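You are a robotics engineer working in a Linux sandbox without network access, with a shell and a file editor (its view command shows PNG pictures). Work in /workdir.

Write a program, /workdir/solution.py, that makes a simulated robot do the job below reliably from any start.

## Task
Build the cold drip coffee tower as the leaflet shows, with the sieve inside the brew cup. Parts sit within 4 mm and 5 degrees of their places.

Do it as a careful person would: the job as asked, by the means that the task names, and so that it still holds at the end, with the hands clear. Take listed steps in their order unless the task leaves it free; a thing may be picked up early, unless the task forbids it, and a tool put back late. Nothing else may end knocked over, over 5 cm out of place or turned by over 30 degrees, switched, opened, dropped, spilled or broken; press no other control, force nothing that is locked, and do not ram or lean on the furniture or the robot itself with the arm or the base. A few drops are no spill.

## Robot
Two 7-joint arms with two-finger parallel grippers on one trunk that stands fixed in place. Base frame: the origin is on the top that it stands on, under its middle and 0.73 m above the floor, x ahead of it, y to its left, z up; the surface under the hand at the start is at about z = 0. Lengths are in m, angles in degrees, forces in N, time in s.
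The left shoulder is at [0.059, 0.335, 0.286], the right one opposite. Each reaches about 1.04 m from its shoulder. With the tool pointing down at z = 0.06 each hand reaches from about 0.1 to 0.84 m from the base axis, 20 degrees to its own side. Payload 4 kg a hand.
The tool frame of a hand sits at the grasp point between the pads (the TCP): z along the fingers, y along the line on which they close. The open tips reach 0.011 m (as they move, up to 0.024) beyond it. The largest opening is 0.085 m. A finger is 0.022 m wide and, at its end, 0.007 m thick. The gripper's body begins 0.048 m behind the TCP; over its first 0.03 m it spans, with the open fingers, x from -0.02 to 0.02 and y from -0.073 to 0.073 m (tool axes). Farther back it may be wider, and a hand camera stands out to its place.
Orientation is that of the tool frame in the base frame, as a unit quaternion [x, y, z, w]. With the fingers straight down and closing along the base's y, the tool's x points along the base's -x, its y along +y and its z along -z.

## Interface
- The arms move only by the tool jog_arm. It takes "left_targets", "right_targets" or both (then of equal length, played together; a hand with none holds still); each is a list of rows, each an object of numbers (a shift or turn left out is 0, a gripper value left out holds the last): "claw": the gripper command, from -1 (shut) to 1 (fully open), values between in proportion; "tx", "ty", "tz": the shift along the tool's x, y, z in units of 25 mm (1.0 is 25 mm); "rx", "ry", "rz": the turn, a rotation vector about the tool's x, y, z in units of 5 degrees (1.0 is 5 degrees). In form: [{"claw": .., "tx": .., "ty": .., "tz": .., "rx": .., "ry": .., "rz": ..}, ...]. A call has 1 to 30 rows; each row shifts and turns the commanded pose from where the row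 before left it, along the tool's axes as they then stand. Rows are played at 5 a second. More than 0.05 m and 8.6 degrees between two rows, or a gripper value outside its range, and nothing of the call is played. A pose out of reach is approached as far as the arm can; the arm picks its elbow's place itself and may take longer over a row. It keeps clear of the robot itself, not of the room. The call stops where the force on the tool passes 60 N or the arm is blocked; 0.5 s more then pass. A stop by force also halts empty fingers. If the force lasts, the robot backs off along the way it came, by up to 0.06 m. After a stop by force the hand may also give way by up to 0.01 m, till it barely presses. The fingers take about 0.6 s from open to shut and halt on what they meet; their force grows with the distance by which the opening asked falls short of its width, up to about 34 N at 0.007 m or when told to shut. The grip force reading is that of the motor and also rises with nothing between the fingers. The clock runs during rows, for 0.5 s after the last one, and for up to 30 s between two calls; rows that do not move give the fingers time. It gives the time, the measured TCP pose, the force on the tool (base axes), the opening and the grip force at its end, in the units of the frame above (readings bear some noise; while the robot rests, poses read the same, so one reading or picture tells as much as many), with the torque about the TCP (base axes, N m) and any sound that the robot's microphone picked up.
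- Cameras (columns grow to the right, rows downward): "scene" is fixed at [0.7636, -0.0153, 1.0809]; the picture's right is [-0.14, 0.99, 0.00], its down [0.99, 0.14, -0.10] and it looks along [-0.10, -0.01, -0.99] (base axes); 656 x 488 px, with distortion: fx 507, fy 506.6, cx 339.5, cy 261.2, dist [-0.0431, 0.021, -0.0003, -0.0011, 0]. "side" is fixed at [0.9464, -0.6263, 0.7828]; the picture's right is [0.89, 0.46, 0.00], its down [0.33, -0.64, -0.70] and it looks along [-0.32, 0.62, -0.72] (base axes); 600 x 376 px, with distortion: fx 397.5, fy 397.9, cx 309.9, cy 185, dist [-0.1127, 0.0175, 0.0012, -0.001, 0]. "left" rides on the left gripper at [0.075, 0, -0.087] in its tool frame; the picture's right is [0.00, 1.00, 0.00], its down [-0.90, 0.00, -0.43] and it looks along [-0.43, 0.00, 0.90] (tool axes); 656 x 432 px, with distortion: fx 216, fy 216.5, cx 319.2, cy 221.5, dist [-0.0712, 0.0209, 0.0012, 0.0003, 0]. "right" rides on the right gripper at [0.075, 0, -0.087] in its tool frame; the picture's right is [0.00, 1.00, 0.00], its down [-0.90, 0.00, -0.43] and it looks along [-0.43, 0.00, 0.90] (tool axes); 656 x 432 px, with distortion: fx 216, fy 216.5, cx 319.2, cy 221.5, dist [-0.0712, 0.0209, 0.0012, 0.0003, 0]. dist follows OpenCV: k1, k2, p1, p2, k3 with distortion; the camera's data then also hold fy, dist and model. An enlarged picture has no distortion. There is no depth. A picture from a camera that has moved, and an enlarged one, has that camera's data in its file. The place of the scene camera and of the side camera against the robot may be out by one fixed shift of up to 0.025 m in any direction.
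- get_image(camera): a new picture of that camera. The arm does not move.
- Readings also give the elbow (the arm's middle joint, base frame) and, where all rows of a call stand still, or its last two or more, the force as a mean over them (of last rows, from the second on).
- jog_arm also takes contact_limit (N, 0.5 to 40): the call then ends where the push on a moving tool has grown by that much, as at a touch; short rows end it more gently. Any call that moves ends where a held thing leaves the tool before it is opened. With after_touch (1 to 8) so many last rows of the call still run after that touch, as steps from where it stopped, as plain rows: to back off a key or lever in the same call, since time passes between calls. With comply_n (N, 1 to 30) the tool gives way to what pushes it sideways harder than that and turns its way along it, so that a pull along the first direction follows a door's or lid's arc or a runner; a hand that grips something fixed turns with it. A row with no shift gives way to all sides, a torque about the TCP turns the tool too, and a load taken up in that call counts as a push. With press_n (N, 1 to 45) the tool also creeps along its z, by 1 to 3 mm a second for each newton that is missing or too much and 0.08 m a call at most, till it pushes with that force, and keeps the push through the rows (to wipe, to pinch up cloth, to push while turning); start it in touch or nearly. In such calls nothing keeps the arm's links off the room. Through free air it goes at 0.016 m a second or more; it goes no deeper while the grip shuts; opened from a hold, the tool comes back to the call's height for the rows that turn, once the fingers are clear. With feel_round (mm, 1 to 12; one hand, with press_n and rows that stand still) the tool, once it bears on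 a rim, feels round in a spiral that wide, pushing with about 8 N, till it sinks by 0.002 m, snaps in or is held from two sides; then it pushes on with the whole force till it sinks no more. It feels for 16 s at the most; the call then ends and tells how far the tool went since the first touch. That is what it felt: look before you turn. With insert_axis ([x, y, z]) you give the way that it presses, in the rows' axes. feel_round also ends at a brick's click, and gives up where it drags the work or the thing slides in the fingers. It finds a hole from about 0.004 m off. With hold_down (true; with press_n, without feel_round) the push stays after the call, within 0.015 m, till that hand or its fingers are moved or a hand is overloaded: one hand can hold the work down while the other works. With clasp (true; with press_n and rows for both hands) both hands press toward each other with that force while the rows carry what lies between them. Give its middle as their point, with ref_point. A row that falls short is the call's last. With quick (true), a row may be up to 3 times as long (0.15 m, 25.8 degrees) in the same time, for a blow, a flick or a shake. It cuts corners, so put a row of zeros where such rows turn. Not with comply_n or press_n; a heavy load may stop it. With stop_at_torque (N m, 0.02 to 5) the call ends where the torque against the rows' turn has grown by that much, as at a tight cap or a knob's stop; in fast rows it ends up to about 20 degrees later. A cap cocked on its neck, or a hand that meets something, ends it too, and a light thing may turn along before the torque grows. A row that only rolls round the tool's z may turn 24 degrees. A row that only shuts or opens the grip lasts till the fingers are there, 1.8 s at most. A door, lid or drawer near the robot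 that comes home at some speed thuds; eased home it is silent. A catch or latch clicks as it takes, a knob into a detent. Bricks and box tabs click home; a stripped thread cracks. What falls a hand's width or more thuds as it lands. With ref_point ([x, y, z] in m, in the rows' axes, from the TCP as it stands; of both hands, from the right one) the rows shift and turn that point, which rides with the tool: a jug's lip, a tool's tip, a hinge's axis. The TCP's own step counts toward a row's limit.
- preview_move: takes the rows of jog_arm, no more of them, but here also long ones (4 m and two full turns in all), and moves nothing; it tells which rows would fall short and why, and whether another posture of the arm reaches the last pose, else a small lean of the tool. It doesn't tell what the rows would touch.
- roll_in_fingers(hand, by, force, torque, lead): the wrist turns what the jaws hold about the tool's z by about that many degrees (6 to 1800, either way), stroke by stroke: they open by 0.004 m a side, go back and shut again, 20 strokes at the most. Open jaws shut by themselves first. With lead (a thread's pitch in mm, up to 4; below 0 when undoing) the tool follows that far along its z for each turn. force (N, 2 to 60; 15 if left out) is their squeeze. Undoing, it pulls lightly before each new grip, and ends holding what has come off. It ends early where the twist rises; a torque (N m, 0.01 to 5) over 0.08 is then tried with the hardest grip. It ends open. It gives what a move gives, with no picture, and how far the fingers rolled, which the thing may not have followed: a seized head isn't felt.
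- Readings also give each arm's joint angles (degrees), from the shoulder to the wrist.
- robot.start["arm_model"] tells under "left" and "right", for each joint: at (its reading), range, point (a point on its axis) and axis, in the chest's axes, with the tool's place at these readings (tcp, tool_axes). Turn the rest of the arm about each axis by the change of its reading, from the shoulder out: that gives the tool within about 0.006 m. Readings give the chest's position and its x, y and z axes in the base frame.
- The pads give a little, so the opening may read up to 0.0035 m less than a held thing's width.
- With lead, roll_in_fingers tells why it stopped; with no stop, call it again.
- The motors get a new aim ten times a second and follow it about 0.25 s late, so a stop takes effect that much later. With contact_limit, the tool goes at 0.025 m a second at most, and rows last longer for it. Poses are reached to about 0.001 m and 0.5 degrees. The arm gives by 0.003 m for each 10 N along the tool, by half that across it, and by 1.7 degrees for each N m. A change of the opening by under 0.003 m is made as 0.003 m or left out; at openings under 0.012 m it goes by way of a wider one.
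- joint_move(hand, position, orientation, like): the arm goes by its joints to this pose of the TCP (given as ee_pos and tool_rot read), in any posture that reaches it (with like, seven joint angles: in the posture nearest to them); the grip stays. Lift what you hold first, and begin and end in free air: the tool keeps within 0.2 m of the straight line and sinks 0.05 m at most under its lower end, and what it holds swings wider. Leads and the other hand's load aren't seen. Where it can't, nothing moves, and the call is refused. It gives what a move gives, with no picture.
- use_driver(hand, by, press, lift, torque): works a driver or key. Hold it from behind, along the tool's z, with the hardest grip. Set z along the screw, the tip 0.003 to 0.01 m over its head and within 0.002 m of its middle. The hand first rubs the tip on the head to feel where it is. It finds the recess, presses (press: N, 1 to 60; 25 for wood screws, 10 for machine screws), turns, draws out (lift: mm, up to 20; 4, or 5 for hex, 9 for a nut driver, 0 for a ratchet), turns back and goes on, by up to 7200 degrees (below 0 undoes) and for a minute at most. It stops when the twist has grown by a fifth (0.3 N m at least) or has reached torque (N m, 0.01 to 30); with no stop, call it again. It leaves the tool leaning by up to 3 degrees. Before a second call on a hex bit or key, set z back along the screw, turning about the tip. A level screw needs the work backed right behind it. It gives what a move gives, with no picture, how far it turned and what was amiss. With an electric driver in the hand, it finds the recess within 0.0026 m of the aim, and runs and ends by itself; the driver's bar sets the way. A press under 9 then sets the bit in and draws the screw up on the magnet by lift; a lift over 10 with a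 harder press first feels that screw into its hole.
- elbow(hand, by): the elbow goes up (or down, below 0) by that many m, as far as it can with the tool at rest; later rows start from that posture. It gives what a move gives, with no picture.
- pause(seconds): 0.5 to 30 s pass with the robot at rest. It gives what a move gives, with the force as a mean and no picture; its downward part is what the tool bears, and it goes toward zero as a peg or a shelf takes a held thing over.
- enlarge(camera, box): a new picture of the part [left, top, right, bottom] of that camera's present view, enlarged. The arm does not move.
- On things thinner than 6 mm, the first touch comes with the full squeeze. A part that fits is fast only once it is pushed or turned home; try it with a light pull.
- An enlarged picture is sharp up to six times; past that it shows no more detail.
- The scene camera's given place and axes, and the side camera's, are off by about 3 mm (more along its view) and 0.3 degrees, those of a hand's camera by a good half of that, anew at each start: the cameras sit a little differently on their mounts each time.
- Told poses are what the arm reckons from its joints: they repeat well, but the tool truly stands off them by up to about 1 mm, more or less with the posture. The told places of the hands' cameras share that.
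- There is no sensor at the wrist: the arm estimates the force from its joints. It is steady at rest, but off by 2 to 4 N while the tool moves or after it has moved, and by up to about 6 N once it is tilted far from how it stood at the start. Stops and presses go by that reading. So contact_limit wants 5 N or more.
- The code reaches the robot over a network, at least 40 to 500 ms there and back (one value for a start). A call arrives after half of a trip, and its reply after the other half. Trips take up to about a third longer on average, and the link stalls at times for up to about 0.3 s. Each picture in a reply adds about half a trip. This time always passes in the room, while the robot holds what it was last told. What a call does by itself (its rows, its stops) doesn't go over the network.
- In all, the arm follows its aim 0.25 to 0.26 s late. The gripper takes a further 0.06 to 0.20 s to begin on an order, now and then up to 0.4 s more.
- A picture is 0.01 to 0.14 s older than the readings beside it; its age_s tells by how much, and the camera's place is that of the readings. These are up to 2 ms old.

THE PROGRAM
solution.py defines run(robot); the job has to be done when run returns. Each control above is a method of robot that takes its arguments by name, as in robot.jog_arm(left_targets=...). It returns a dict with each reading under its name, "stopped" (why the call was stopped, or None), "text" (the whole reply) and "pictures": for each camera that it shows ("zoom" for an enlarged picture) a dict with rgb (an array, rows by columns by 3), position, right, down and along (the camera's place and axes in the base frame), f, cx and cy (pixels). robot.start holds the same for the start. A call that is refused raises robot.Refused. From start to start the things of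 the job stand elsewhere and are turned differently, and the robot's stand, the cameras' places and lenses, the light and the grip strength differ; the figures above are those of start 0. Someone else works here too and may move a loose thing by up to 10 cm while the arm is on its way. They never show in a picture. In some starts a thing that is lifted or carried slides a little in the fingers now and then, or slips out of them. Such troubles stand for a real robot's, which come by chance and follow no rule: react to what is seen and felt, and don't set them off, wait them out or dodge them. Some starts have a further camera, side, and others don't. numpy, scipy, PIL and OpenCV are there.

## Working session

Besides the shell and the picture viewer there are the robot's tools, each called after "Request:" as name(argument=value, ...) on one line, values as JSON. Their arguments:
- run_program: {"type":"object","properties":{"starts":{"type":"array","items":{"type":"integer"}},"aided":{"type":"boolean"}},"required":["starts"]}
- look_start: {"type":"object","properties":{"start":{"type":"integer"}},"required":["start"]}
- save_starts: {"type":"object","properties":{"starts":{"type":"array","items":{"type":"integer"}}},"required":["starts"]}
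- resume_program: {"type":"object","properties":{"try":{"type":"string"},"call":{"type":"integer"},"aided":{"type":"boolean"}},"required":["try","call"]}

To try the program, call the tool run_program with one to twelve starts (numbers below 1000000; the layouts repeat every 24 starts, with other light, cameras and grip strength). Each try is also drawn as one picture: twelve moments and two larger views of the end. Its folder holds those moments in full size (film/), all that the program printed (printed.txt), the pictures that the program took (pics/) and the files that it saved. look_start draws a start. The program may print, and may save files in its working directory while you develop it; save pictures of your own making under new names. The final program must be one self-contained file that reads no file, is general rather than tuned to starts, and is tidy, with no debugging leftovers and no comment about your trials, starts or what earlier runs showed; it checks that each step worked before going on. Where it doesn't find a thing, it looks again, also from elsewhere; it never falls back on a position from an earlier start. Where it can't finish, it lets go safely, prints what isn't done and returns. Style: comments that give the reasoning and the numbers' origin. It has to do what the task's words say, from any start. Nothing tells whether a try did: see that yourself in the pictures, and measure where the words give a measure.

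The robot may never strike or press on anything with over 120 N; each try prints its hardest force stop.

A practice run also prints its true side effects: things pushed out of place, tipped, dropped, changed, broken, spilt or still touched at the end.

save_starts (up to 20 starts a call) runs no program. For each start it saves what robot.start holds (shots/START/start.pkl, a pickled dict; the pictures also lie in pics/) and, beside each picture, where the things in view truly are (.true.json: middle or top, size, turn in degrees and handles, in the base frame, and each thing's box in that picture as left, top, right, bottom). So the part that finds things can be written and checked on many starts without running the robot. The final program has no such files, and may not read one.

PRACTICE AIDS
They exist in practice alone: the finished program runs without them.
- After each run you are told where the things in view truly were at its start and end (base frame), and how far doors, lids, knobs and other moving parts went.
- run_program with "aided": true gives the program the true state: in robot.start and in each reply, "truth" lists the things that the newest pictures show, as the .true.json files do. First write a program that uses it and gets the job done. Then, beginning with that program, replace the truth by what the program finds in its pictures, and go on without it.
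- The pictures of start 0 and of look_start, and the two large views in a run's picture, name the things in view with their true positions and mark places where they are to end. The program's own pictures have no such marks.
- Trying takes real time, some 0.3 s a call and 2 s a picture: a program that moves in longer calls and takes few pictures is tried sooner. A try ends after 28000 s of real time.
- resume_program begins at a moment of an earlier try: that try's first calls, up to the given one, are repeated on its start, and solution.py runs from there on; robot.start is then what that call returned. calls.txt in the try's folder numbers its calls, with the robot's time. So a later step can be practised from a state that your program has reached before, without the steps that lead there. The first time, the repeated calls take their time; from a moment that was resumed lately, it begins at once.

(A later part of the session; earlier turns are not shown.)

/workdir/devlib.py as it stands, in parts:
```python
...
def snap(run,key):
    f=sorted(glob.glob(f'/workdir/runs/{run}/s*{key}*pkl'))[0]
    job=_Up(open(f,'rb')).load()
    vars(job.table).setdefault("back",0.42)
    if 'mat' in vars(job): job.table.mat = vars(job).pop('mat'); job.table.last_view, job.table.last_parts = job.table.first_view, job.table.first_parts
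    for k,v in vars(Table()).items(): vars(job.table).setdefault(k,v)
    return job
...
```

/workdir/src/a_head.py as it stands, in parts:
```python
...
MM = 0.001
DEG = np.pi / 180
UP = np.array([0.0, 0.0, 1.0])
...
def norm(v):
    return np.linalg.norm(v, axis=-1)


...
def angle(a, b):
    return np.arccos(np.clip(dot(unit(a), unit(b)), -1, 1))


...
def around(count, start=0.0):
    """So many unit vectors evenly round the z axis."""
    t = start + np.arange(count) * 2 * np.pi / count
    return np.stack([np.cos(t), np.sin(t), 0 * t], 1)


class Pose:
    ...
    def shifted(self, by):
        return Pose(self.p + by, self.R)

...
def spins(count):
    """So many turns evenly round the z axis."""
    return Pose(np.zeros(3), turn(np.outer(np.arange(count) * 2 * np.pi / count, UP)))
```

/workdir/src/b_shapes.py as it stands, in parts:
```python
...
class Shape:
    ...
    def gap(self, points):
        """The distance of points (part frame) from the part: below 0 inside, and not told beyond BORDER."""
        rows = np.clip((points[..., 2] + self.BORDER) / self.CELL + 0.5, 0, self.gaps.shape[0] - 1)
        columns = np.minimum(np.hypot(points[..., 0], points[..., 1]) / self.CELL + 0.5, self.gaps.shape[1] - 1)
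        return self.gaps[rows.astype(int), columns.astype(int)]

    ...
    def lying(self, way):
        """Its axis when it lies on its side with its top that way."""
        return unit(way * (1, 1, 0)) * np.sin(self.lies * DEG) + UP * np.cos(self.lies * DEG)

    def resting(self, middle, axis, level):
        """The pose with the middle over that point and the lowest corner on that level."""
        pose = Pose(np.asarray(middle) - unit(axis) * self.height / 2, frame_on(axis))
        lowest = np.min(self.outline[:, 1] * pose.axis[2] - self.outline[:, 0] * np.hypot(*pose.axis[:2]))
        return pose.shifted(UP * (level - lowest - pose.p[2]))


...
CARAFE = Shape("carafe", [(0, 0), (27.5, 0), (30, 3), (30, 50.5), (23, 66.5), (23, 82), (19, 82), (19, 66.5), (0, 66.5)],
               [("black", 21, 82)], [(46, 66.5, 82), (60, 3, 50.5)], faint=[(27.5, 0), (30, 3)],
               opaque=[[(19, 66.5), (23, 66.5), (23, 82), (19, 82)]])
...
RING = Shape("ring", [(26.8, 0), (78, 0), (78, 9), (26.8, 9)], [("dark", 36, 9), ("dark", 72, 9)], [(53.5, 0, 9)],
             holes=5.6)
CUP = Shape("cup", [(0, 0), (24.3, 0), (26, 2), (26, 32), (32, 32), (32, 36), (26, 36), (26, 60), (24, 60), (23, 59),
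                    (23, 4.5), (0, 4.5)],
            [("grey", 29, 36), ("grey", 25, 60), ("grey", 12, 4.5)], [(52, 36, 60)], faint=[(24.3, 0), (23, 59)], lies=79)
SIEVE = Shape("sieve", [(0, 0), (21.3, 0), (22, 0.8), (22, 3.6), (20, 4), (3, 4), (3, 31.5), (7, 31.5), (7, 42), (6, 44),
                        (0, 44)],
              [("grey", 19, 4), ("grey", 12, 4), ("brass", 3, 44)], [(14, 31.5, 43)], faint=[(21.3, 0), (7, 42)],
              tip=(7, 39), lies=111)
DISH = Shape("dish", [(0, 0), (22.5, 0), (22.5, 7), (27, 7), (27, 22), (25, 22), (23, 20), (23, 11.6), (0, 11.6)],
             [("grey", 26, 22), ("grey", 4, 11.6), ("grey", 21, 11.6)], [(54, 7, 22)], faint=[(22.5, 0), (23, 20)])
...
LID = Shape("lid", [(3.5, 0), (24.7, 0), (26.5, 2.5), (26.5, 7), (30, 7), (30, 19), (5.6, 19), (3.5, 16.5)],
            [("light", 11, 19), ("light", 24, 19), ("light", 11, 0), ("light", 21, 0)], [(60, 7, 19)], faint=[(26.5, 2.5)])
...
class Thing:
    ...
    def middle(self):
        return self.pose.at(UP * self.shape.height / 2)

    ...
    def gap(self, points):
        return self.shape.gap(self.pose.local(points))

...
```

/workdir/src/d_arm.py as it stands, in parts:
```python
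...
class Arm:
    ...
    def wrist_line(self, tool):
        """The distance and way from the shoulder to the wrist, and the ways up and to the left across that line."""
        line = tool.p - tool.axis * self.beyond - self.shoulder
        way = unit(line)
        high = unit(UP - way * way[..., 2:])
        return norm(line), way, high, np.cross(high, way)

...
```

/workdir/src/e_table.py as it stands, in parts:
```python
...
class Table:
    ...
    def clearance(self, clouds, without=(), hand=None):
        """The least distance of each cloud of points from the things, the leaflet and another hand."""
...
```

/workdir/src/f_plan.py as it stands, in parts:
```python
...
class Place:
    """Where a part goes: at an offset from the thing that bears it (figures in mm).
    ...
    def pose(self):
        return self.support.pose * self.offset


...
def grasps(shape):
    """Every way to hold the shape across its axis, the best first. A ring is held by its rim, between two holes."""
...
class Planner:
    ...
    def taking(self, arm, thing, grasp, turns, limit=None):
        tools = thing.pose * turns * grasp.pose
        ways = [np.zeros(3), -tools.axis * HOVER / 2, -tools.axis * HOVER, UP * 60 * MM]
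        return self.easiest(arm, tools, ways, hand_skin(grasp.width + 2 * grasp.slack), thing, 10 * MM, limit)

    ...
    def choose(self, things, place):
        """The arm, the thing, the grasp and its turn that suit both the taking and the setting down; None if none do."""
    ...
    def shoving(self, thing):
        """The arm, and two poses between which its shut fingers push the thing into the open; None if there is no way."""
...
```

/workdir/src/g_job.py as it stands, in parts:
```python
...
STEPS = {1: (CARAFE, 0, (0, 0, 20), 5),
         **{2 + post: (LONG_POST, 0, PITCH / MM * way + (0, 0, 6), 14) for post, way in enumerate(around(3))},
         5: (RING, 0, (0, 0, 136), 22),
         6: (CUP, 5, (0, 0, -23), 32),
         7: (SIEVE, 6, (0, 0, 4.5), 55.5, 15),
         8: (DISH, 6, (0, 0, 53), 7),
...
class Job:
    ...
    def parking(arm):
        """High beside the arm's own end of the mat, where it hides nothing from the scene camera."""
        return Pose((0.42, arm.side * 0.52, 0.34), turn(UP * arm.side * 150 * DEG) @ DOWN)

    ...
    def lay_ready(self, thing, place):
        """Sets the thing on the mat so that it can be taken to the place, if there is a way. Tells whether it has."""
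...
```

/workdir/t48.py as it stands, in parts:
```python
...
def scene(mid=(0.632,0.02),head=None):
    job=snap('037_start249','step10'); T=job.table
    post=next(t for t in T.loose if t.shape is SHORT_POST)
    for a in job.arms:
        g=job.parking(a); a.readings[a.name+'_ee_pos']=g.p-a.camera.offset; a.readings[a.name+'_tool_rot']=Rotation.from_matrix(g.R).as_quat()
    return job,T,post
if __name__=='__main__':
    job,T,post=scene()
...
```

```bash
cd /workdir; cat src/c_vision.py
```

```text
# ---------------------------------------------------------------- seeing

DIRECTIONS = 8  # an edge's direction is told in steps of 22.5 degrees
MAT = 8 * MM  # about the level of the mat's top; the hands' cameras measure it
COLOURS = ("dark", "light", "grey", "brass", "blue", "black")


class Camera:
    """What is learnt about one camera: how it sits off its told place, and the mat's colour in it."""

    def __init__(self, robot, name):
        self.robot, self.name, self.lens = robot, name, robot.start["pictures"][name]
        self.size = np.array(self.lens["rgb"].shape[1::-1])
        self.error = np.zeros(6)  # shift and turn in the camera's own axes
        self.offset = np.zeros(3)  # shift in the base axes
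        self.mat = None

    def look(self, eye, points=None, hands=()):
        """A view from the told pose eye that frames the points, or the whole picture."""
        low, high = np.zeros(2), self.size
        if points is not None:
            q = eye.shifted(self.offset).local(points)
            rays = np.clip(q[:, :2] / np.maximum(q[:, 2:], 0.02), -2, 2)
            square = dot(rays, rays)[:, None]
            k1, k2 = self.lens.get("dist", (0, 0))[:2]
            pixels = rays * (1 + k1 * square + k2 * square ** 2) * self.lens["f"] + (self.lens["cx"], self.lens["cy"])
            low, high = np.clip(pixels.min(0), 0, self.size), np.clip(pixels.max(0), 0, self.size)
            # Past six times there is no more detail, and a square frame keeps the scale moderate.
            half = np.minimum(max(np.max(high - low), self.size[0] / 6), self.size) / 2
            middle = np.clip((low + high) / 2, half, self.size - half)
            low, high = middle - half, middle + half
        box = [int(value) for value in (*low, *high)]
        picture = self.robot.enlarge(camera=self.name, box=box)["pictures"]["zoom"]
        # A hand camera's told place is off the arm's by a shift that does not turn with the hand, so the arm's is used.
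        return View(dict(picture, position=eye.p), self, hands)


class View:
    """An enlarged picture, which has no distortion, with the hands that may stand in front of things in it."""

    def __init__(self, picture, camera, hands=()):
        self.camera, self.hands = camera, list(hands)
        self.told = camera_pose(picture)
        self.shift = np.zeros(3)  # what this one picture is off by
        self.f, self.centre = picture["f"], np.array([picture["cx"], picture["cy"]])
        self.rgb = np.asarray(picture["rgb"], np.float32) / 255
        self.size = np.array(self.rgb.shape[1::-1])
        # The root evens out the contrast between the dark and the bright parts.
        self.tone = cv2.GaussianBlur(np.sqrt(self.rgb + 0.01), (0, 0), 0.8)
        self.layers_at = {}

    @property
    def pose(self):
        error = self.camera.error
        return (self.told * Pose(error[:3], turn(error[3:]))).shifted(self.camera.offset + self.shift)

    def project(self, points):
        q = self.pose.local(points)
        return q[..., :2] / np.maximum(q[..., 2:], 1e-3) * self.f + self.centre

    def slopes(self, points, about):
        """Pixels that each point moves for a shift along each base axis and a turn about that point: N x 2 x 6."""
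        pose = self.pose
        q = pose.local(points)
        depth = np.maximum(q[:, 2], 1e-3)[:, None, None]
        shifts = self.f / depth * (pose.R.T[None, :2] - q[:, :2, None] / depth * pose.R[:, 2])
        return np.concatenate([shifts, np.cross((points - about)[:, None], shifts)], 2)

    def scale(self, point):
        """Pixels per metre at that point."""
        return self.f / np.maximum(self.pose.local(point)[..., 2], 0.03)

    def on_level(self, pixels, z):
        """Where the rays through these pixels meet the level z."""
        pose = self.pose
        rays = np.c_[(pixels - self.centre) / self.f, np.ones(len(pixels))] @ pose.R.T
        return pose.p + rays * ((z - pose.p[2]) / np.minimum(rays[:, 2], -1e-3))[:, None]

    def frames(self, points):
        pixels = self.project(points)
        return np.all((pixels > 3) & (pixels < self.size - 4), -1)

    def shows(self, points, blockers=()):
        return self.frames(points) & in_sight(points, self.pose.p, list(blockers) + self.hands)

    def marks(self, things, others, spacing):
        """Points and tangents along the visible edges of the things, so many pixels apart, or less on thin ones."""
        points, tangents = [], []
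        for thing in things:
            step = min(spacing / self.scale(thing.middle), thing.shape.radius / 4)
            own = thing.shape.edges(thing.pose.local(self.pose.p), step)
            points.append(thing.pose.at(own[0]))
            tangents.append(own[1] @ thing.pose.R.T)
        points, tangents = np.concatenate(points), np.concatenate(tangents)
        seen = self.shows(points, list(things) + list(others))
        return points[seen], tangents[seen]

    def normals(self, points, tangents):
        along = unit(np.einsum("nij,nj->ni", self.slopes(points, points)[..., :3], tangents))
        return along[:, ::-1] * (1, -1)

    def layers(self, shrink):
        """Maps from 0 to 1, made so many times smaller: one for each edge direction, then one for each colour."""
        if shrink not in self.layers_at:
            tone, rgb = (cv2.resize(image, None, fx=1 / shrink, fy=1 / shrink, interpolation=cv2.INTER_AREA)
                         for image in (self.tone, self.rgb))
            gx, gy = (cv2.Sobel(tone, cv2.CV_32F, *order) / 8 for order in ((1, 0), (0, 1)))
            c, s = (gx * gx - gy * gy).mean(2), 2 * (gx * gy).mean(2)
            power = np.hypot(c, s) + 1e-12
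            strength = power / (power + (0.006 + 3 * np.median(power) ** 0.5) ** 2)
            maps = []
            for twice in np.arange(DIRECTIONS) * 2 * np.pi / DIRECTIONS:
                facing = np.maximum((c * np.cos(twice) + s * np.sin(twice)) / power, 0)
                maps.append(cv2.GaussianBlur((strength * facing ** 2).astype(np.float32), (0, 0), 0.7))
            # A blank border takes the points that a shift moves out of the picture.
            maps = np.stack(maps + colour_maps(rgb, self.camera.mat))
            self.layers_at[shrink] = np.pad(maps, ((0, 0), (1, 1), (1, 1)))
        return self.layers_at[shrink]

    def nearest_edges(self, pixels, normals, reach):
        """How many normals' lengths away the best edge within reach lies, and how clear it is, from 0 to 1."""
        if len(pixels) == 0:
            return np.zeros(0), np.zeros(0)
        offsets = np.arange(-reach - 1, reach + 1.01, 0.5)
        line = pixels[:, None] + offsets[None, :, None] * normals[:, None]
        across = 0
        for side in (-1.2, 0, 1.2):
            at = (line + side * normals[:, None, ::-1] * (1, -1)).astype(np.float32)
            across = across + cv2.remap(self.tone, at[..., 0], at[..., 1], cv2.INTER_LINEAR,
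                                        borderMode=cv2.BORDER_REPLICATE) / 3
        slope = np.sqrt(((across[:, 2:] - across[:, :-2]) ** 2).mean(2))
        before, here, after = slope[:, :-2], slope[:, 1:-1], slope[:, 2:]
        grain = 0.004 + 2 * np.percentile(slope, 10)
        clear = here ** 2 / (here ** 2 + grain ** 2) * ((here > before) & (here >= after))
        best = np.argmax(clear * np.sqrt(here) * np.exp(-(offsets[2:-2] / reach) ** 2 * 1.5), 1)
        pick = np.arange(len(pixels)), best
        bend = np.minimum(before[pick] - 2 * here[pick] + after[pick], -1e-9)
        return offsets[2:-2][best] + np.clip(0.25 * (before[pick] - after[pick]) / bend, -0.25, 0.25), clear[pick]

    def misses(self, points, tangents, about, reach):
        """For edge points: the steps to the real edge, their slopes for a twist, and a weight that spares outliers.

        A step is a pixel, or 0.3 mm where that is more: no size here is known more closely.
        """
        normals = self.normals(points, tangents)
        step = np.maximum(self.scale(points) * 0.3 * MM, 1)[:, None]
        miss, clear = self.nearest_edges(self.project(points), normals * step, reach)
        slopes = np.einsum("ni,nij->nj", normals / step, self.slopes(points, about))
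        return miss, slopes, clear * np.maximum(1 - (miss / reach) ** 2, 0) ** 2


def in_sight(points, eye, blockers):
    seen = np.ones(len(points), bool)
    for blocker in blockers:
        seen[seen] = ~blocker.blocks(points[seen], eye)
    return seen


def camera_pose(picture):
    axes = np.stack([picture[key] for key in ("right", "down", "along")], 1)
    return Pose(picture["position"], Rotation.from_matrix(axes).as_matrix())


def tints(rgb):
    """Log ratios of red and of blue to green, and log brightness: the first two hardly change with the light's strength."""
    logs = np.log(rgb + 0.03)
    return logs[..., 0] - logs[..., 1], logs[..., 2] - logs[..., 1], logs.max(-1)


def find_mat(view):
    """The mat's colour, and points all over it. It is the one large, pale green thing within the arms' reach."""
    rgb = cv2.GaussianBlur(view.rgb, (0, 0), 1.5)
    points = view.on_level(np.argwhere(np.ones(rgb.shape[:2]))[:, ::-1], MAT).reshape(rgb.shape)
    red, blue, bright = tints(rgb)
    # A warm or cold light trades red for blue and leaves their sum alone: -0.16 on the mat, 0 on grey. Wood is redder.
    green = (red + blue < -0.08) & (red < 0.05) & (blue < 0) & (bright > np.log(0.25))
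    green &= (np.abs(points[..., 0] - 0.6) < 0.35) & (np.abs(points[..., 1]) < 0.75)
    green = cv2.morphologyEx(green.astype(np.uint8), cv2.MORPH_OPEN, np.ones((3, 3)))
    count, labels, stats, _ = cv2.connectedComponentsWithStats(green)
    if count < 2:
        raise Trouble("the mat is not in sight")
    areas = stats[1:, cv2.CC_STAT_AREA]
    mat = np.isin(labels, 1 + np.flatnonzero(areas > 0.15 * areas.max()))
    return np.median(rgb[mat], 0), points[mat]


def colour_maps(rgb, mat):
    """How much each pixel looks like each of COLOURS, taken against the mat so that cast and exposure drop out."""
    def above(value, limit, width):
        return np.clip((value - limit) / width + 0.5, 0, 1)

    red, blue, bright = (here - there for here, there in zip(tints(cv2.GaussianBlur(rgb, (0, 0), 0.6)), tints(mat)))
    # Measured (warm, pink): steel and china (-0.04, 0.16), light wood (0.3 to 0.8, 0.05), dark wood (0.1 to 0.6, 0.25).
    warm, pink = red - blue, red + blue
    dim = above(-bright, 0.45, 0.4)
    light = above(warm, 0.17, 0.12) * above(-pink, -0.17, 0.08)
    grey = above(pink, 0.08, 0.06) * above(-np.abs(warm + 0.03), -0.13, 0.1) * above(bright, -0.9, 0.3)
    maps = dict(dark=np.maximum(above(pink, 0.16, 0.06) * above(warm, 0.04, 0.08), above(warm, 0.1, 0.12) * dim),
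                light=light, grey=grey, brass=np.maximum(light, grey), blue=above(-warm, 0.17, 0.16), black=dim)
    return [maps[name].astype(np.float32) for name in COLOURS]


class Template:
    """What things at about these poses look like in one view, to be scored at many twists."""

    def __init__(self, view, things, others, blur, coloured=False):
        about = things[0].middle
        shrink = max(1.0, round(2 * blur * view.scale(about)) / 2)
        self.layers = view.layers(shrink)
        points, tangents = view.marks(things, others, 3 * shrink)
        normals = view.normals(points, tangents)
        self.layer = np.round(np.arctan2(normals[:, 1], normals[:, 0]) / np.pi * DIRECTIONS).astype(int) % DIRECTIONS
        self.count, self.weights = len(points), np.zeros(0)
        if coloured:
            spots, colours, self.weights = self.paint(view, things, others)
            points, self.layer = np.r_[points, spots], np.r_[self.layer, DIRECTIONS + colours]
        # The points as (column, row, 1) times their depth, which a small twist changes in proportion.
        lens = np.r_[np.c_[np.eye(2) * view.f, view.centre + 0.5 + shrink] / shrink, [UP]] @ view.pose.R.T
        self.points = (lens @ (points - view.pose.p).T).astype(np.float32)
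        self.slopes = np.concatenate(np.broadcast_arrays(lens[:, None], np.cross(points - about, lens[:, None])), 2)

    @staticmethod
    def paint(view, things, others):
        """The first thing's visible spots of colour, their colours' numbers, and weights that average them."""
        thing = things[0]
        spots = thing.pose.at(np.concatenate([r * around(10) + UP * z for _, r, z in thing.shape.paint]))
        colours = np.repeat([COLOURS.index(colour) for colour, _, _ in thing.shape.paint], 10)
        seen = view.shows(spots, [*things, *others])
        spots, colours, weights = spots[seen], colours[seen], np.full(seen.sum(), 1 / max(seen.sum(), 1))
        if thing.shape is RESERVOIR and seen.any():
            # Its glass is full of false edges; but nothing else is blue, so blue just outside it speaks against a pose.
            halo = thing.surroundings(9 * MM)[::3]
            rays = halo[:, None] + unit(view.pose.p - halo)[:, None] * np.arange(-100, 100, 5)[:, None] * MM
            halo = halo[thing.gap(rays).min(1) > 4 * MM]
            against = np.full(len(halo), -2 / max(len(halo), 1))
            return np.r_[spots, halo], np.r_[colours, [colours[0]] * len(halo)].astype(int), np.r_[weights, against]
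        return spots, colours, weights

    def shares(self, twists):
        """For each twist, from 0 to 1: the share of the edges that are there, and how well the colours suit."""
        x, y, depth = self.points[:, None] + twists.astype(np.float32) @ np.swapaxes(self.slopes, 1, 2).astype(np.float32)
        height, width = self.layers.shape[1:]
        values = self.layers[self.layer, np.clip(y / depth, 0, height - 1).astype(np.int32),
                             np.clip(x / depth, 0, width - 1).astype(np.int32)]
        colours = np.maximum(values[:, self.count:] @ self.weights, 0) if len(self.weights) else np.ones(len(twists))
        return values[:, :self.count].sum(1) / max(self.count, 12), 0.3 + 0.7 * colours

    def scores(self, twists):
        return np.concatenate([np.prod(self.shares(twists[first:first + 4000]), 0) for first in range(0, len(twists), 4000)])


def spans(shift, lean=(0, 0, 0), R=np.eye(3)):
    """Twists as columns: shifts (mm) along the axes of R and turns (degrees) about them, less those that are 0."""
    sizes = np.r_[np.multiply(shift, MM), np.multiply(lean, DEG)]
    return (np.kron(np.eye(2), R) * sizes)[:, sizes > 0]


def leeway(thing, shift, lean, spin=0):
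    """Shifts along the base axes, leans across the thing's axis, and a spin about it if it has holes to show one."""
    return np.c_[spans(shift), spans((0, 0, 0), (lean, lean, spin if thing.shape.holes else 0), thing.pose.R)]


def lattice(free, step, size, most=np.inf):
    """Twists up to each column of free, spaced so that a thing of that size moves by step from one to the next."""
    lengths = norm(free[:3].T) + size * norm(free[3:].T)
    counts = np.minimum(np.round(lengths / step), most).astype(int)
    lines = [np.arange(-count, count + 1) * step / length for count, length in zip(counts, lengths)]
    return np.stack(np.meshgrid(*lines), -1).reshape(-1, len(lines)) @ free.T


def peaks(views, things, others, free, coloured=False, count=1):
    """The things, moved together to each of the best few matches within free, sought from coarse to fine."""
    size = things[0].shape.bound

    def apart(twists):
        return norm(twists[:, :3]) + size * norm(twists[:, 3:])

    def rate(templates, twists):  # of equal matches the nearest wins
        return sum(template.scores(twists) * template.count ** 0.5 for template in templates) - 1e-3 * apart(twists)

    coarse = min(2.4 * MM, size / 18, apart(free.T).max() / 3)
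    while np.prod(2 * np.round(apart(free.T) / coarse) + 1) > 30000:
        coarse *= 1.1
    twists = lattice(free, coarse, size)
    scores = rate([Template(view, things, others, coarse, coloured) for view in views], twists)
    for _ in range(count):
        best = twists[np.argmax(scores)]
        scores[apart(twists - best) < 3.5 * coarse] = -1
        found, blur = things, coarse
        while True:
            found = [thing.twisted(best, found[0].middle) for thing in found]
            if blur < 0.7 * MM:
                break
            blur *= 0.6
            templates = [Template(view, found, others, blur, coloured) for view in views]
            best, steps = np.zeros(6), lattice(free, blur, size, 1)
            for _ in range(3):
                best = best + steps[np.argmax(rate(templates, best + steps))]
        yield found


def search(views, things, others, free):
    return next(peaks(views, things, others, free))


def spun(views, things, others):
    """The things, turned together about the first one's axis to where its three holes match best."""
    first = things[0]
    options = [[thing.twisted(np.r_[0, 0, 0, first.pose.axis * spin * DEG], first.middle) for thing in things]
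               for spin in range(-60, 60, 2)]
    scores = [sum(Template(view, option, others, MM).scores(np.zeros((1, 6)))[0] for view in views) for option in options]
    return options[np.argmax(scores)]


def refine(views, things, others, free, reaches=(4, 3, 2, 2)):
    """The twist about the first thing's middle that lays the edges on those seen. free's columns are likely twists."""
    about = things[0].middle
    marks = [view.marks(things, others, 5) for view in views]
    amounts = np.zeros(free.shape[1])
    for reach in reaches:
        move = Pose(np.zeros(3)).twisted(free @ amounts, about)
        normal, right = np.eye(len(amounts)), -amounts
        for view, (points, tangents) in zip(views, marks):
            miss, slopes, weights = view.misses(move.at(points), tangents @ move.R.T, about, reach)
            weighted = (slopes @ free).T * discounted(weights)
            normal, right = normal + weighted @ slopes @ free, right + weighted @ miss
        amounts = amounts + np.linalg.solve(normal, right)
    return free @ amounts


def discounted(weights):
    """Points along one outline err together, so a view counts as 30 independent points of 0.5 px at the most."""
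    return weights * min(1, 30 / max(weights.sum(), 1)) / 0.5 ** 2


def agreement(views, things, others):
    """The share of the visible edges that are found where they should be."""
    found = np.concatenate([view.misses(*view.marks(things, others, 5), things[0].middle, 2.5)[2] for view in views])
    return found.sum() / max(len(found), 25)


def locate_together(views, things, others, coarse, fine, coloured=False, count=3, trust=0.04):
    """The things as they fit the views best, sought within coarse and then fitted within fine, and their agreement.

    Unless another pose agrees better by more than trust, they are taken to be about where they were expected.
    """
    fits = []
    for start in [things, *peaks(views, things, others, coarse, coloured, count)]:
        twist = refine(views, start, others, fine)
        found = [thing.twisted(twist, start[0].middle) for thing in start]
        fits.append((found, agreement(views, found, others)))
    return max(fits, key=lambda fit: fit[1] + trust * (fit is fits[0]))


def locate(views, thing, *rest, **options):
    (found,), value = locate_together(views, [thing], *rest, **options)
    return found, value


def right_way_round(views, thing, others):
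    """The lying thing, or the same end for end: its long body fits either way, so its brass tip has to tell."""
    def evidence(one):
        r, z = one.shape.tip
        spots = one.pose.at(np.concatenate([r * around(12) + UP * (z + along * MM) for along in (-2, 0, 2)]))
        total = 0
        for view in views:
            column, row = view.project(spots[view.shows(spots, [one, *others])]).round().astype(int).T + 1
            # Gleams leave about 0.7 of a real tip yellow, and a hidden one counts neither way.
            total += np.sum(view.layers(1.0)[DIRECTIONS + COLOURS.index("light"), row, column] - 0.4)
        return total

    return max(thing, thing.reversed(), key=evidence) if thing.shape.tip else thing


def calibrate(views, thing, free):
    """Fits a hand camera's error, and the thing's pose, to views of it from several sides.

    The camera is told to within about 2.5 mm and 0.2 degrees, and the arm adds some tenths of a mm at each posture.
    """
    camera, about = views[0].camera, thing.middle
    mount, wobble = np.diag([2.5 * MM] * 3 + [0.2 * DEG] * 3), 0.4 * MM
    count = free.shape[1]
    amounts = np.zeros(count + 6 + 3 * len(views))
    for step, reach in enumerate((2, 5, 3, 2, 2)):
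        now = thing.twisted(free @ amounts[:count], about)
        normal, right = np.eye(len(amounts)), -amounts
        for index, view in enumerate(views):
            own = slice(count + 6 + 3 * index, count + 9 + 3 * index)
            view.shift = wobble * amounts[own]
            points, tangents = view.marks([now], (), 5)
            miss, slopes, weights = view.misses(points, tangents, about, reach)
            eye, shift = view.pose, slopes[:, :3]
            if step == 0:  # too far out as yet to tell which edge is which, so the match as a whole leads
                miss = shift @ (search([view], [now], (), spans((10, 10, 0)))[0].middle - now.middle)
                weights = np.ones(len(miss))
            rows = np.zeros((len(miss), len(amounts)))
            rows[:, :count] = slopes @ free
            rows[:, count:count + 6] = -np.c_[shift @ eye.R, np.cross(points - eye.p, shift) @ eye.R] @ mount
            rows[:, own] = -shift * wobble
            weighted = rows.T * discounted(weights)
            normal, right = normal + weighted @ rows, right + weighted @ miss
        amounts = amounts + np.linalg.solve(normal, right)
        camera.error = mount @ amounts[count:count + 6]
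    return thing.twisted(free @ amounts[:count], about)
```

```bash
cd /workdir; cat runs/042_start288/printed.txt; ls runs/042_start288 runs/043_start288; head -30 runs/043_start288/printed.txt; cat runs/042_start297/printed.txt; grep -n "" runs/042_start288/calls.txt | sed -n 1,5p; for f in runs/0{37,38,39,40,41,42}_*/printed.txt; do echo "$f: $(tr '\n' '|' < $f | cut -c1-300)"; done
```

```text
Trouble: the long post has slid far in the fingers.
Trouble: the right arm does not reach [0.576 0.024 0.179].
The tower is built.
runs/042_start288:
calls.txt
film
film.png
pics
printed.txt
solution.py

runs/043_start288:
calls.txt
film
film.png
printed.txt
solution.py
time_s 328.2
right_ee_pos [0.5762, 0.0245, 0.1837]
right_ft_force [-0.8, -0.1, 13.1]
right_gripper_width 0.0099
right_joint angles [31.3, 44.2, -7.1, 64.1, 6.3, 65.3, -8.2]
Trouble: the short post slipped out of the fingers.
Trouble: the short post could not be taken as it lay.
Trouble: the short post could not be taken as it lay.
Trouble: the short post could not be taken as it lay.
Trouble: the short post could not be taken as it lay.
Trouble: the short post could not be taken as it lay.
Trouble: the short post could not be taken as it lay.
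Trouble: the short post could not be taken as it lay.
Trouble: the short post could not be taken as it lay.
Trouble: the short post could not be taken as it lay.
Trouble: the short post could not be taken as it lay.
Not in place: short post, ring, reservoir, lid, rod.
1:1 1.0 s jog_arm
2:2 6.2 s jog_arm
3:3 8.1 s jog_arm
4:4 13.3 s jog_arm
5:5 13.4 s enlarge
runs/037_start243/printed.txt: Trouble: the carafe has just been moved.|The tower is built.|
runs/037_start245/printed.txt: The tower is built.|
runs/037_start246/printed.txt: The tower is built.|
runs/037_start247/printed.txt: The tower is built.|
runs/037_start249/printed.txt: Trouble: the hand met something on its way to the dish.|Trouble: the ring slipped out of the fingers.|The tower is built.|
runs/037_start263/printed.txt: Trouble: the cup has just been moved.|The tower is built.|
runs/038_start264/printed.txt: The tower is built.|
runs/038_start265/printed.txt: The tower is built.|
runs/038_start266/printed.txt: Trouble: the carafe has just been moved.|The tower is built.|
runs/038_start267/printed.txt: Trouble: the carafe has just been moved.|The tower is built.|
runs/038_start268/printed.txt: The tower is built.|
runs/038_start269/printed.txt: The tower is built.|
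runs/039_start270/printed.txt: Trouble: the short post slipped out of the fingers.|The tower is built.|
runs/039_start271/printed.txt: The tower is built.|
runs/039_start272/printed.txt: Trouble: the carafe slipped out of the fingers.|The tower is built.|
runs/039_start273/printed.txt: The tower is built.|
runs/039_start274/printed.txt: The tower is built.|
runs/039_start275/printed.txt: Trouble: the reservoir could not be taken as it lay.|Trouble: the cup has just been moved.|The tower is built.|
runs/040_start276/printed.txt: Trouble: the carafe has just been moved.|The tower is built.|
runs/040_start277/printed.txt: Trouble: the sieve slipped out of the fingers.|The tower is built.|
runs/040_start279/printed.txt: The tower is built.|
runs/040_start280/printed.txt: Trouble: the dish has just been moved.|The tower is built.|
runs/040_start281/printed.txt: The tower is built.|
runs/041_start282/printed.txt: Trouble: the carafe has just been moved.|The tower is built.|
runs/041_start283/printed.txt: The tower is built.|
runs/041_start284/printed.txt: The tower is built.|
runs/041_start285/printed.txt: Trouble: the short post is not where it was seen.|The tower is built.|
runs/041_start286/printed.txt: The tower is built.|
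runs/041_start302/printed.txt: The tower is built.|
runs/042_start287/printed.txt: The tower is built.|
runs/042_start288/printed.txt: Trouble: the long post has slid far in the fingers.|Trouble: the right arm does not reach [0.576 0.024 0.179].|The tower is built.|
runs/042_start292/printed.txt: Trouble: the ring slipped out of the fingers.|Trouble: the ring slipped out of the fingers.|The tower is built.|
runs/042_start294/printed.txt: The tower is built.|
runs/042_start297/printed.txt: Trouble: the short post slipped out of the fingers.|Trouble: the short post could not be taken as it lay.|Trouble: the short post could not be taken as it lay.|Trouble: the short post could not be taken as it lay.|Trouble: the short post could not be taken as it lay.|Trouble: the short post could no
runs/042_start299/printed.txt: Trouble: the reservoir could not be taken as it lay.|Trouble: the rod has been moved.|Trouble: the long post is not where it was seen.|Trouble: the rod is not where it was seen.|Trouble: the rod could not be taken as it lay.|Trouble: the rod is not where it was seen.|The tower is built.|
```

```bash
cd /workdir; python t48.py; nproc; free -g
```

```text
[[ 0.6633 -0.0172  0.019 ]
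 [ 0.5975  0.0564  0.019 ]] [ 0.6663 -0.7457 -0.    ]
short post [599.   56.9  19.2] tilt 90.0 gap 0.0005000000237487257
None 0.19886255264282227
way [ 0.6663 -0.7457  0.    ] rear top 0.021999694160935418 tools 104
    20 room 0.5 0.5 [(np.float64(0.46086151412597365), np.int64(60)), (inf, None)]
    40 room -10.0 -10.0 [(np.float64(2.0283826822757067), np.int64(86)), (inf, None)]
    70 room -10.0 -10.0 [(np.float64(2.1973046751300975), np.int64(63)), (inf, None)]
    100 room -10.0 -10.0 [(np.float64(2.635882671043956), np.int64(86)), (inf, None)]
    130 room -9.5 -9.5 [(inf, None), (inf, None)]
way [0.7457 0.6663 0.    ] rear top 0.01883595990924153 tools 76
    20 room 3.0 3.0 [(inf, None), (inf, None)]
    40 room -2.5 5.5 [(inf, None), (inf, None)]
    70 room -14.0 -2.0 [(inf, None), (inf, None)]
    100 room -13.5 -2.5 [(inf, None), (inf, None)]
    130 room -13.0 -2.0 [(inf, None), (inf, None)]
way [-0.6663  0.7457  0.    ] rear top 0.013499930491121668 tools 128
    20 room 0.5 0.5 [(inf, None), (inf, None)]
    40 room 0.5 0.5 [(inf, None), (inf, None)]
    70 room 0.5 0.5 [(inf, None), (inf, None)]
    100 room 0.5 0.5 [(inf, None), (inf, None)]
    130 room -6.0 0.5 [(inf, None), (inf, None)]
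way [-0.7457 -0.6663  0.    ] rear top 0.01871995675510951 tools 76
    20 room -9.5 -9.5 [(np.float64(0.4981536714932281), np.int64(50)), (inf, None)]
    40 room -9.5 -9.5 [(inf, None), (inf, None)]
    70 room -10.1 -10.1 [(inf, None), (inf, None)]
    100 room -10.5 -10.5 [(inf, None), (inf, None)]
    130 room -10.1 -10.1 [(inf, None), (inf, None)]
2
               total        used        free      shared  buff/cache   available
Mem:               3           0           3           0           0           3
Swap:              0           0           0
```

```bash
cd /workdir; ls runs/037_start249 | grep '^s' | tr '\n' ' '; echo; for d in runs/03[2-7]_* runs/02[5-9]_* runs/03[01]_*; do n=$(ls $d | grep -c 'step'); [ $n -ge 14 ] && echo -n "$d:$n "; done; echo; head -40 t47.py; ls dev; df -h . | tail -1
```

```text
s0034_ready.pkl s0121_step1.pkl s0164_step2.pkl s0208_step3.pkl s0251_step4.pkl s0293_step5.pkl s0336_step6.pkl s0379_step7.pkl s0401_survey.pkl s0450_step8.pkl s0496_step9.pkl s0540_step10.pkl s0582_step11.pkl s0605_survey.pkl s0653_step12.pkl s0700_step13.pkl s0751_step14.pkl s0798_step15.pkl solution.py 
runs/032_start139:15 runs/032_start140:15 runs/032_start141:15 runs/032_start142:15 runs/032_start168:15 runs/032_start172:15 runs/037_start243:15 runs/037_start245:15 runs/037_start246:15 runs/037_start247:15 runs/037_start249:15 runs/037_start263:15 runs/026_start107:14 runs/026_start109:15 runs/026_start111:15 runs/026_start120:15 runs/026_start124:15 runs/029_start130:15 runs/029_start133:15 runs/029_start137:15 runs/029_start144:15 runs/029_start148:15 runs/030_start131:15 runs/030_start134:15 runs/030_start135:15 runs/030_start136:15 runs/030_start138:15 
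from devlib import *
import random
random.seed(1)
fs=sorted(glob.glob('runs/029_*/d*_loc_*.pkl')); random.shuffle(fs); fs=['runs/029_start144/d035_','runs/029_start144/d041_']+fs[:260]
n=0;big=0;T=0
for f in fs:
    d=load(f[:-4] if f.endswith('pkl') else f); V=d['views']
    if len(V)!=2 or V[0].camera.name==V[1].camera.name or not np.any(V[0].shift): continue
    tower=[x for x in d['others'] if norm((x.middle-d['others'][0].middle)[:2])<0.07]; others=[x for x in d['others'] if x not in tower]+[d['thing']]
    for v in V:
        old=v.shift; a0=agreement([v],tower,others); v.shift=np.zeros(3); t0=time.time()
        seen,a1=locate_together([v],tower,others,spans((4,4,0),R=v.pose.R),spans((.7,.7,1)),count=1,trust=.06); T+=time.time()-t0
        new=tower[0].middle-seen[0].middle; n+=1
        if norm(new-old)>0.0008: big+=1; print(f[9:36],v.camera.name,np.round(old*1000,1),np.round(new*1000,1),'%.2f %.2f'%(a0,a1))
print(n,big,T/n)
e1.py
e2.py
e3.py
e4.py
few.py
first.py
hook.py
lib0.py
ready.py
resume.py
/dev/vda        252G   18G   64G  22% /
```

```bash
cd /workdir; cat > t50.py <<'EOF'
# Monte Carlo: a dropped part at a random place; what would the planner do?
from devlib import *
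import collections
RUNS=['037_start243','037_start245','037_start246','037_start247','037_start249','037_start263','032_start139','032_start140','032_start141','032_start142','032_start168','032_start172']
def scene(seed):
    rng=np.random.default_rng(seed)
    run=RUNS[seed%len(RUNS)]; step=int(rng.integers(1,16))
    job=snap(run,'ready' if step==1 else 'step%d.'%(step-1)); T=job.table
    if step==1 and len(T.loose)<15: return None
    for a in job.arms:
        g=job.parking(a); a.readings[a.name+'_ee_pos']=g.p-a.camera.offset; a.readings[a.name+'_tool_rot']=Rotation.from_matrix(g.R).as_quat()
        reach,way,high,left=a.wrist_line(a.pose); a.readings[a.name+'_elbow']=a.shoulder+way*0.2+high*0.3
    job.plan.whim=0
    shape,support,*fig=STEPS[step]; place=Place(T.seated[support],*fig)
    things=[t for t in T.loose if t.shape is shape]
    thing=things[int(rng.integers(len(things)))]
    for other in things:  # the others of its kind are taken to be used up
        if other is not thing and rng.random()<0: T.loose.remove(other)
    start=thing.middle
    for _ in range(50):
        p=start+(T.foot-start)*rng.random()+rng.normal(size=3)*0.04*(1,1,0)[0]; p[2]=0
        way=around(1,rng.random()*2*np.pi)[0]
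        flat=shape in (RING,DISH,LID) or (shape in (CUP,SIEVE,CARAFE) and rng.random()<0.35)
        axis=UP if flat else shape.lying(way)
        thing.pose=shape.resting(p,axis,T.level)
        out=around(1,rng.random()*2*np.pi)[0]
        for k in range(40):
            if T.clearance(thing.skin,[thing])>0 and all(thing.gap(o.skin).min()>0 for o in T.things(thing)): break
            thing.pose=thing.pose.shifted(out*2*MM)
        else: continue
        if np.all(thing.middle[:2]>T.mat[0][:2]-0.03) and np.all(thing.middle[:2]<T.mat[1][:2]+0.03): return job,T,thing,place,run,step
def outcome(job,T,thing,place):
    if job.plan.choose([thing],place): return 'direct'
    job.take=lambda c,s:c[0]; job.set_down=lambda a,g:None; job.goal=lambda a,s:None
    if job.lay_ready(thing,place): return 'ready'
    if job.plan.shoving(thing): return 'shove'
    if hasattr(job,'make_room') and job.make_room(thing,place): return 'room'
    return 'NONE'
if __name__=='__main__':
    seeds=range(int(sys.argv[1]),int(sys.argv[2])) if sys.argv[1]!='l' else map(int,sys.argv[2:])
    for seed in seeds:
        s=scene(seed)
        if not s: continue
        job,T,thing,place,run,step=s; t=time.time(); o=outcome(job,T,thing,place)
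        near=sorted((o2.gap(thing.skin).min(),o2.shape.name) for o2 in T.things(thing))[:3]
        print(seed,run,step,thing.shape.name.replace(' ','_'),o,'%.0fs'%(time.time()-t),np.round(thing.middle[:2],3),np.round(thing.pose.axis,2),[(n,int(g*1000)) for g,n in near if g<0.03],flush=True)
EOF
export OMP_NUM_THREADS=1 OPENBLAS_NUM_THREADS=1; (timeout 550 python t50.py 0 150 > /tmp/mc0.txt 2>&1 &); timeout 550 python t50.py 150 300 > /tmp/mc1.txt 2>&1; sleep 5; cat /tmp/mc0.txt /tmp/mc1.txt | awk '{print $5}' | sort | uniq -c; grep -h NONE /tmp/mc?.txt; tail -3 /tmp/mc0.txt
```

```text
      5 NONE
     69 direct
     19 ready
     19 shove
7 032_start140 15 rod NONE 24s [0.635 0.131] [ 0.26 -0.96  0.06] [('base', 9)]
45 032_start142 14 lid NONE 37s [0.647 0.037] [0. 0. 1.] [('base', 5), ('block', 5), ('rod', 24)]
55 032_start140 15 rod NONE 24s [0.641 0.167] [-0.8  -0.6   0.06] [('base', 0), ('long post', 14)]
58 032_start168 8 dish NONE 28s [0.448 0.008] [0. 0. 1.] [('base', 0), ('long post', 15)]
183 037_start247 15 rod NONE 23s [0.637 0.094] [-0.03 -1.    0.06] [('base', 1)]
58 032_start168 8 dish NONE 28s [0.448 0.008] [0. 0. 1.] [('base', 0), ('long post', 15)]
59 032_start172 12 ring shove 3s [ 0.494 -0.095] [0. 0. 1.] [('bars', 1), ('base', 20)]
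60 037_start243 3 long_post ready 13s [ 0.644 -0.427] [ 0.98 -0.2   0.  ] [('ring', 0), ('rack', 3), ('bars', 5)]
```

```bash
cd /workdir; export OMP_NUM_THREADS=1 OPENBLAS_NUM_THREADS=1; (timeout 2400 python t50.py 300 700 > /tmp/mc2.txt 2>&1 &); timeout 2400 python t50.py 700 1100 > /tmp/mc3.txt 2>&1; sleep 3; cat /tmp/mc[0-3].txt | awk '{print $5}' | sort | uniq -c; grep -h NONE /tmp/mc[23].txt
```

```text
Still running in the background as job /tmp/bash_jobs.1000/c6d26a65189d (pid 8525).
```

```bash
cat /tmp/bash_jobs.1000/c6d26a65189d/stdout
```

```text
     63 NONE
    495 direct
    124 ready
     68 shove
303 037_start247 7 sieve NONE 14s [0.665 0.114] [ 0.82 -0.45 -0.36] [('block', 2), ('base', 10), ('rod', 20)]
308 032_start141 10 short_post NONE 34s [0.62  0.055] [ 0.85 -0.53  0.  ] [('base', 13), ('block', 18), ('long post', 23)]
332 032_start141 7 sieve NONE 15s [ 0.662 -0.004] [-0.82 -0.44 -0.36] [('block', 1), ('base', 11), ('rod', 19)]
351 037_start247 9 short_post NONE 37s [0.55 0.22] [ 0.07 -1.    0.  ] [('base', 14), ('stand', 26)]
368 032_start141 15 rod NONE 23s [ 0.662 -0.031] [0.43 0.9  0.06] [('block', 0), ('base', 21)]
371 032_start172 15 rod NONE 23s [0.702 0.076] [0.65 0.76 0.06] [('block', 3)]
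380 032_start141 9 short_post NONE 45s [0.536 0.1  ] [-0.27 -0.96  0.  ] [('base', 1), ('stand', 23), ('reservoir', 28)]
399 037_start247 15 rod NONE 18s [0.622 0.12 ] [ 0.43 -0.9   0.06] [('base', 1), ('long post', 25)]
402 032_start139 11 short_post NONE 28s [0.498 0.06 ] [0.98 0.19 0.  ] [('base', 1)]
414 032_start139 15 rod NONE 18s [ 0.675 -0.018] [ 0.97 -0.24  0.06] [('base', 0), ('block', 24)]
418 032_start168 8 dish NONE 25s [0.45  0.016] [0. 0. 1.] [('base', 1), ('long post', 20)]
434 037_start246 14 lid NONE 29s [0.646 0.028] [0. 0. 1.] [('base', 1), ('block', 4), ('rod', 23)]
437 037_start263 9 short_post NONE 33s [0.471 0.079] [-0.79  0.62  0.  ] [('base', 0), ('stand', 10), ('reservoir', 15)]
461 037_start263 15 rod NONE 19s [ 0.662 -0.088] [-0.98  0.17  0.06] [('base', 1), ('long post', 25)]
475 032_start140 7 sieve NONE 15s [0.641 0.047] [-0.25  0.9  -0.36] [('base', 0)]
478 032_start168 4 long_post NONE 40s [ 0.641 -0.007] [ 0.03 -1.    0.  ] [('base', 0), ('dish', 23), ('block', 28)]
489 032_start142 15 rod NONE 22s [0.546 0.066] [-0.96 -0.28  0.06] [('base', 2)]
492 037_start243 15 rod NONE 20s [0.67  0.047] [-0.99 -0.11  0.06] [('block', 1), ('base', 14)]
498 032_start139 8 dish NONE 30s [0.494 0.068] [0. 0. 1.] [('base', 1), ('stand', 15), ('reservoir', 16)]
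501 032_start142 14 lid NONE 29s [0.643 0.035] [0. 0. 1.] [('base', 1), ('block', 8), ('long post', 23)]
513 032_start142 15 rod NONE 18s [0.734 0.035] [-0.37 -0.93  0.06] [('block', 0)]
534 032_start139 11 short_post NONE 31s [0.665 0.037] [0.62 0.78 0.  ] [('base', 1), ('block', 2), ('rod', 23)]
542 037_start246 15 rod NONE 21s [ 0.652 -0.008] [-0.39 -0.92  0.06] [('base', 1), ('block', 10)]
550 032_start168 15 rod NONE 19s [ 0.471 -0.087] [ 0.91 -0.41  0.06] [('base', 2)]
551 032_start172 3 long_post NONE 33s [ 0.518 -0.013] [-0.85  0.53  0.  ] [('base', 1), ('cup', 5)]
571 032_start140 15 rod NONE 20s [0.659 0.054] [0.85 0.52 0.06] [('base', 0), ('block', 19)]
575 032_start172 15 rod NONE 18s [0.669 0.139] [0.87 0.49 0.06] [('block', 1), ('base', 7)]
579 037_start247 15 rod NONE 21s [0.657 0.034] [-0.92 -0.38  0.06] [('base', 1), ('long post', 20)]
644 032_start141 8 dish NONE 31s [0.494 0.067] [0. 0. 1.] [('base', 0), ('stand', 16), ('reservoir', 17)]
703 032_start140 15 rod NONE 22s [0.705 0.096] [0.8  0.6  0.06] [('block', 1)]
708 037_start243 7 sieve NONE 16s [0.603 0.07 ] [ 0.28  0.89 -0.36] [('base', 0), ('long post', 15), ('dish', 24)]
714 032_start139 15 rod NONE 22s [0.68  0.042] [0.74 0.67 0.06] [('block', 1), ('base', 21)]
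731 032_start172 10 short_post NONE 35s [0.47  0.178] [ 0.69 -0.72  0.  ] [('base', 0), ('stand', 10), ('reservoir', 15)]
739 032_start140 15 rod NONE 22s [0.548 0.159] [0.99 0.09 0.06] [('base', 1), ('long post', 18)]
744 037_start243 15 rod NONE 24s [ 0.626 -0.063] [-0.42 -0.91  0.06] [('base', 2), ('long post', 19)]
751 032_start140 15 rod NONE 23s [ 0.648 -0.01 ] [-0.75  0.65  0.06] [('base', 0), ('long post', 18)]
762 032_start139 7 sieve NONE 16s [ 0.485 -0.1  ] [ 0.93  0.12 -0.36] [('base', 1)]
797 037_start263 15 rod NONE 19s [0.61  0.088] [-0.67 -0.74  0.06] [('base', 1), ('long post', 14)]
813 032_start142 7 sieve NONE 11s [ 0.672 -0.017] [ 0.75  0.55 -0.36] [('block', 8), ('base', 12), ('rod', 27)]
834 032_start139 15 rod NONE 18s [0.666 0.032] [0.72 0.69 0.06] [('block', 1), ('base', 5)]
836 032_start141 7 sieve NONE 11s [ 0.614 -0.089] [-0.83 -0.42 -0.36] [('base', 1), ('long post', 14)]
857 037_start263 15 rod NONE 20s [0.627 0.002] [ 0.33 -0.94  0.06] [('base', 0), ('long post', 28)]
878 037_start246 15 rod NONE 20s [ 0.665 -0.023] [-0.73  0.68  0.06] [('base', 2)]
883 032_start140 14 lid NONE 28s [0.644 0.132] [0. 0. 1.] [('base', 1), ('block', 6), ('long post', 23)]
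886 032_start168 15 rod NONE 20s [0.67  0.004] [-0.95  0.29  0.06] [('base', 1), ('block', 5)]
942 032_start139 14 lid NONE 33s [0.642 0.036] [0. 0. 1.] [('base', 1), ('block', 9), ('long post', 22)]
946 032_start168 8 dish NONE 33s [0.524 0.08 ] [0. 0. 1.] [('base', 0), ('reservoir', 17), ('stand', 17)]
950 037_start246 14 lid NONE 30s [0.649 0.025] [0. 0. 1.] [('base', 1), ('block', 2), ('rod', 21)]
954 032_start139 14 lid NONE 29s [0.65  0.028] [0. 0. 1.] [('block', 0), ('base', 3), ('rod', 21)]
956 032_start141 7 sieve NONE 10s [ 0.65  -0.073] [ 0.92  0.15 -0.36] [('base', 0)]
968 032_start141 7 sieve NONE 15s [0.549 0.081] [-0.9   0.25 -0.36] [('base', 0), ('long post', 20)]
978 032_start139 4 long_post NONE 33s [ 0.548 -0.13 ] [ 0.91 -0.41  0.  ] [('cup', 0), ('base', 6)]
982 032_start168 10 short_post NONE 28s [0.489 0.083] [ 0.83 -0.56  0.  ] [('base', 1), ('stand', 2), ('reservoir', 9)]
987 037_start247 3 long_post NONE 35s [0.628 0.026] [0.47 0.88 0.  ] [('base', 1), ('lid', 15), ('cup', 19)]
994 032_start168 15 rod NONE 20s [0.658 0.05 ] [-0.99 -0.1   0.06] [('block', 4), ('base', 8), ('long post', 23)]
1005 032_start142 7 sieve NONE 12s [ 0.658 -0.009] [ 0.46 -0.81 -0.36] [('base', 2), ('block', 13)]
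1017 032_start142 15 rod NONE 18s [0.658 0.044] [0.9  0.43 0.06] [('base', 0), ('block', 6), ('long post', 28)]
1021 037_start245 3 long_post NONE 33s [0.446 0.05 ] [-0.29 -0.96  0.  ] [('base', 1)]
```

```bash
cd /workdir; grep -h NONE /tmp/mc[0-3].txt | awk '{print $1}' | tr '\n' ' ' > none.txt; cat > t51.py <<'EOF'
from t50 import *
seeds=[int(s) for s in open('none.txt').read().split()]
for seed in seeds[int(sys.argv[1])::2]:
    job,T,thing,place,run,step=scene(seed); turns=spins(thing.shape.turns)
    ok=[(a.name[0],round(angle(g.pose.axis,-UP)/DEG),round(g.width*1000)) for g in grasps(thing.shape) for a in job.arms if job.plan.taking(a,thing,g,turns,np.inf)[1] is not None]
    print(seed,thing.shape.name,'from axis %.0f'%(1000*norm((thing.middle-T.foot)[:2])),len(ok),sorted(set(ok))[:6],flush=True)
EOF
export OMP_NUM_THREADS=1 OPENBLAS_NUM_THREADS=1; (python t51.py 0 > /tmp/a.txt 2>&1 &); python t51.py 1 > /tmp/b.txt 2>&1; sleep 15; cat /tmp/a.txt /tmp/b.txt | sort -k2,2 -s | awk '{ if ($0 !~ / 0 \[\]/) print; else z[$2]++ } END {for (k in z) print k, z[k], "with no take"}'
```

```text
501 lid from axis 111 2 [('l', 8, 60)]
942 lid from axis 110 2 [('l', 8, 60)]
478 long post from axis 93 28 [('l', 105, 22), ('l', 120, 22), ('l', 135, 22)]
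55 rod from axis 129 1 [('l', 90, 6)]
461 rod from axis 128 1 [('r', 90, 6)]
751 rod from axis 129 1 [('r', 90, 6)]
708 sieve from axis 109 18 [('l', 75, 14), ('l', 90, 14), ('l', 105, 14)]
sieve 9 with no take
rod 25 with no take
dish 5 with no take
lid 5 with no take
short 8 with no take
long 4 with no take
```

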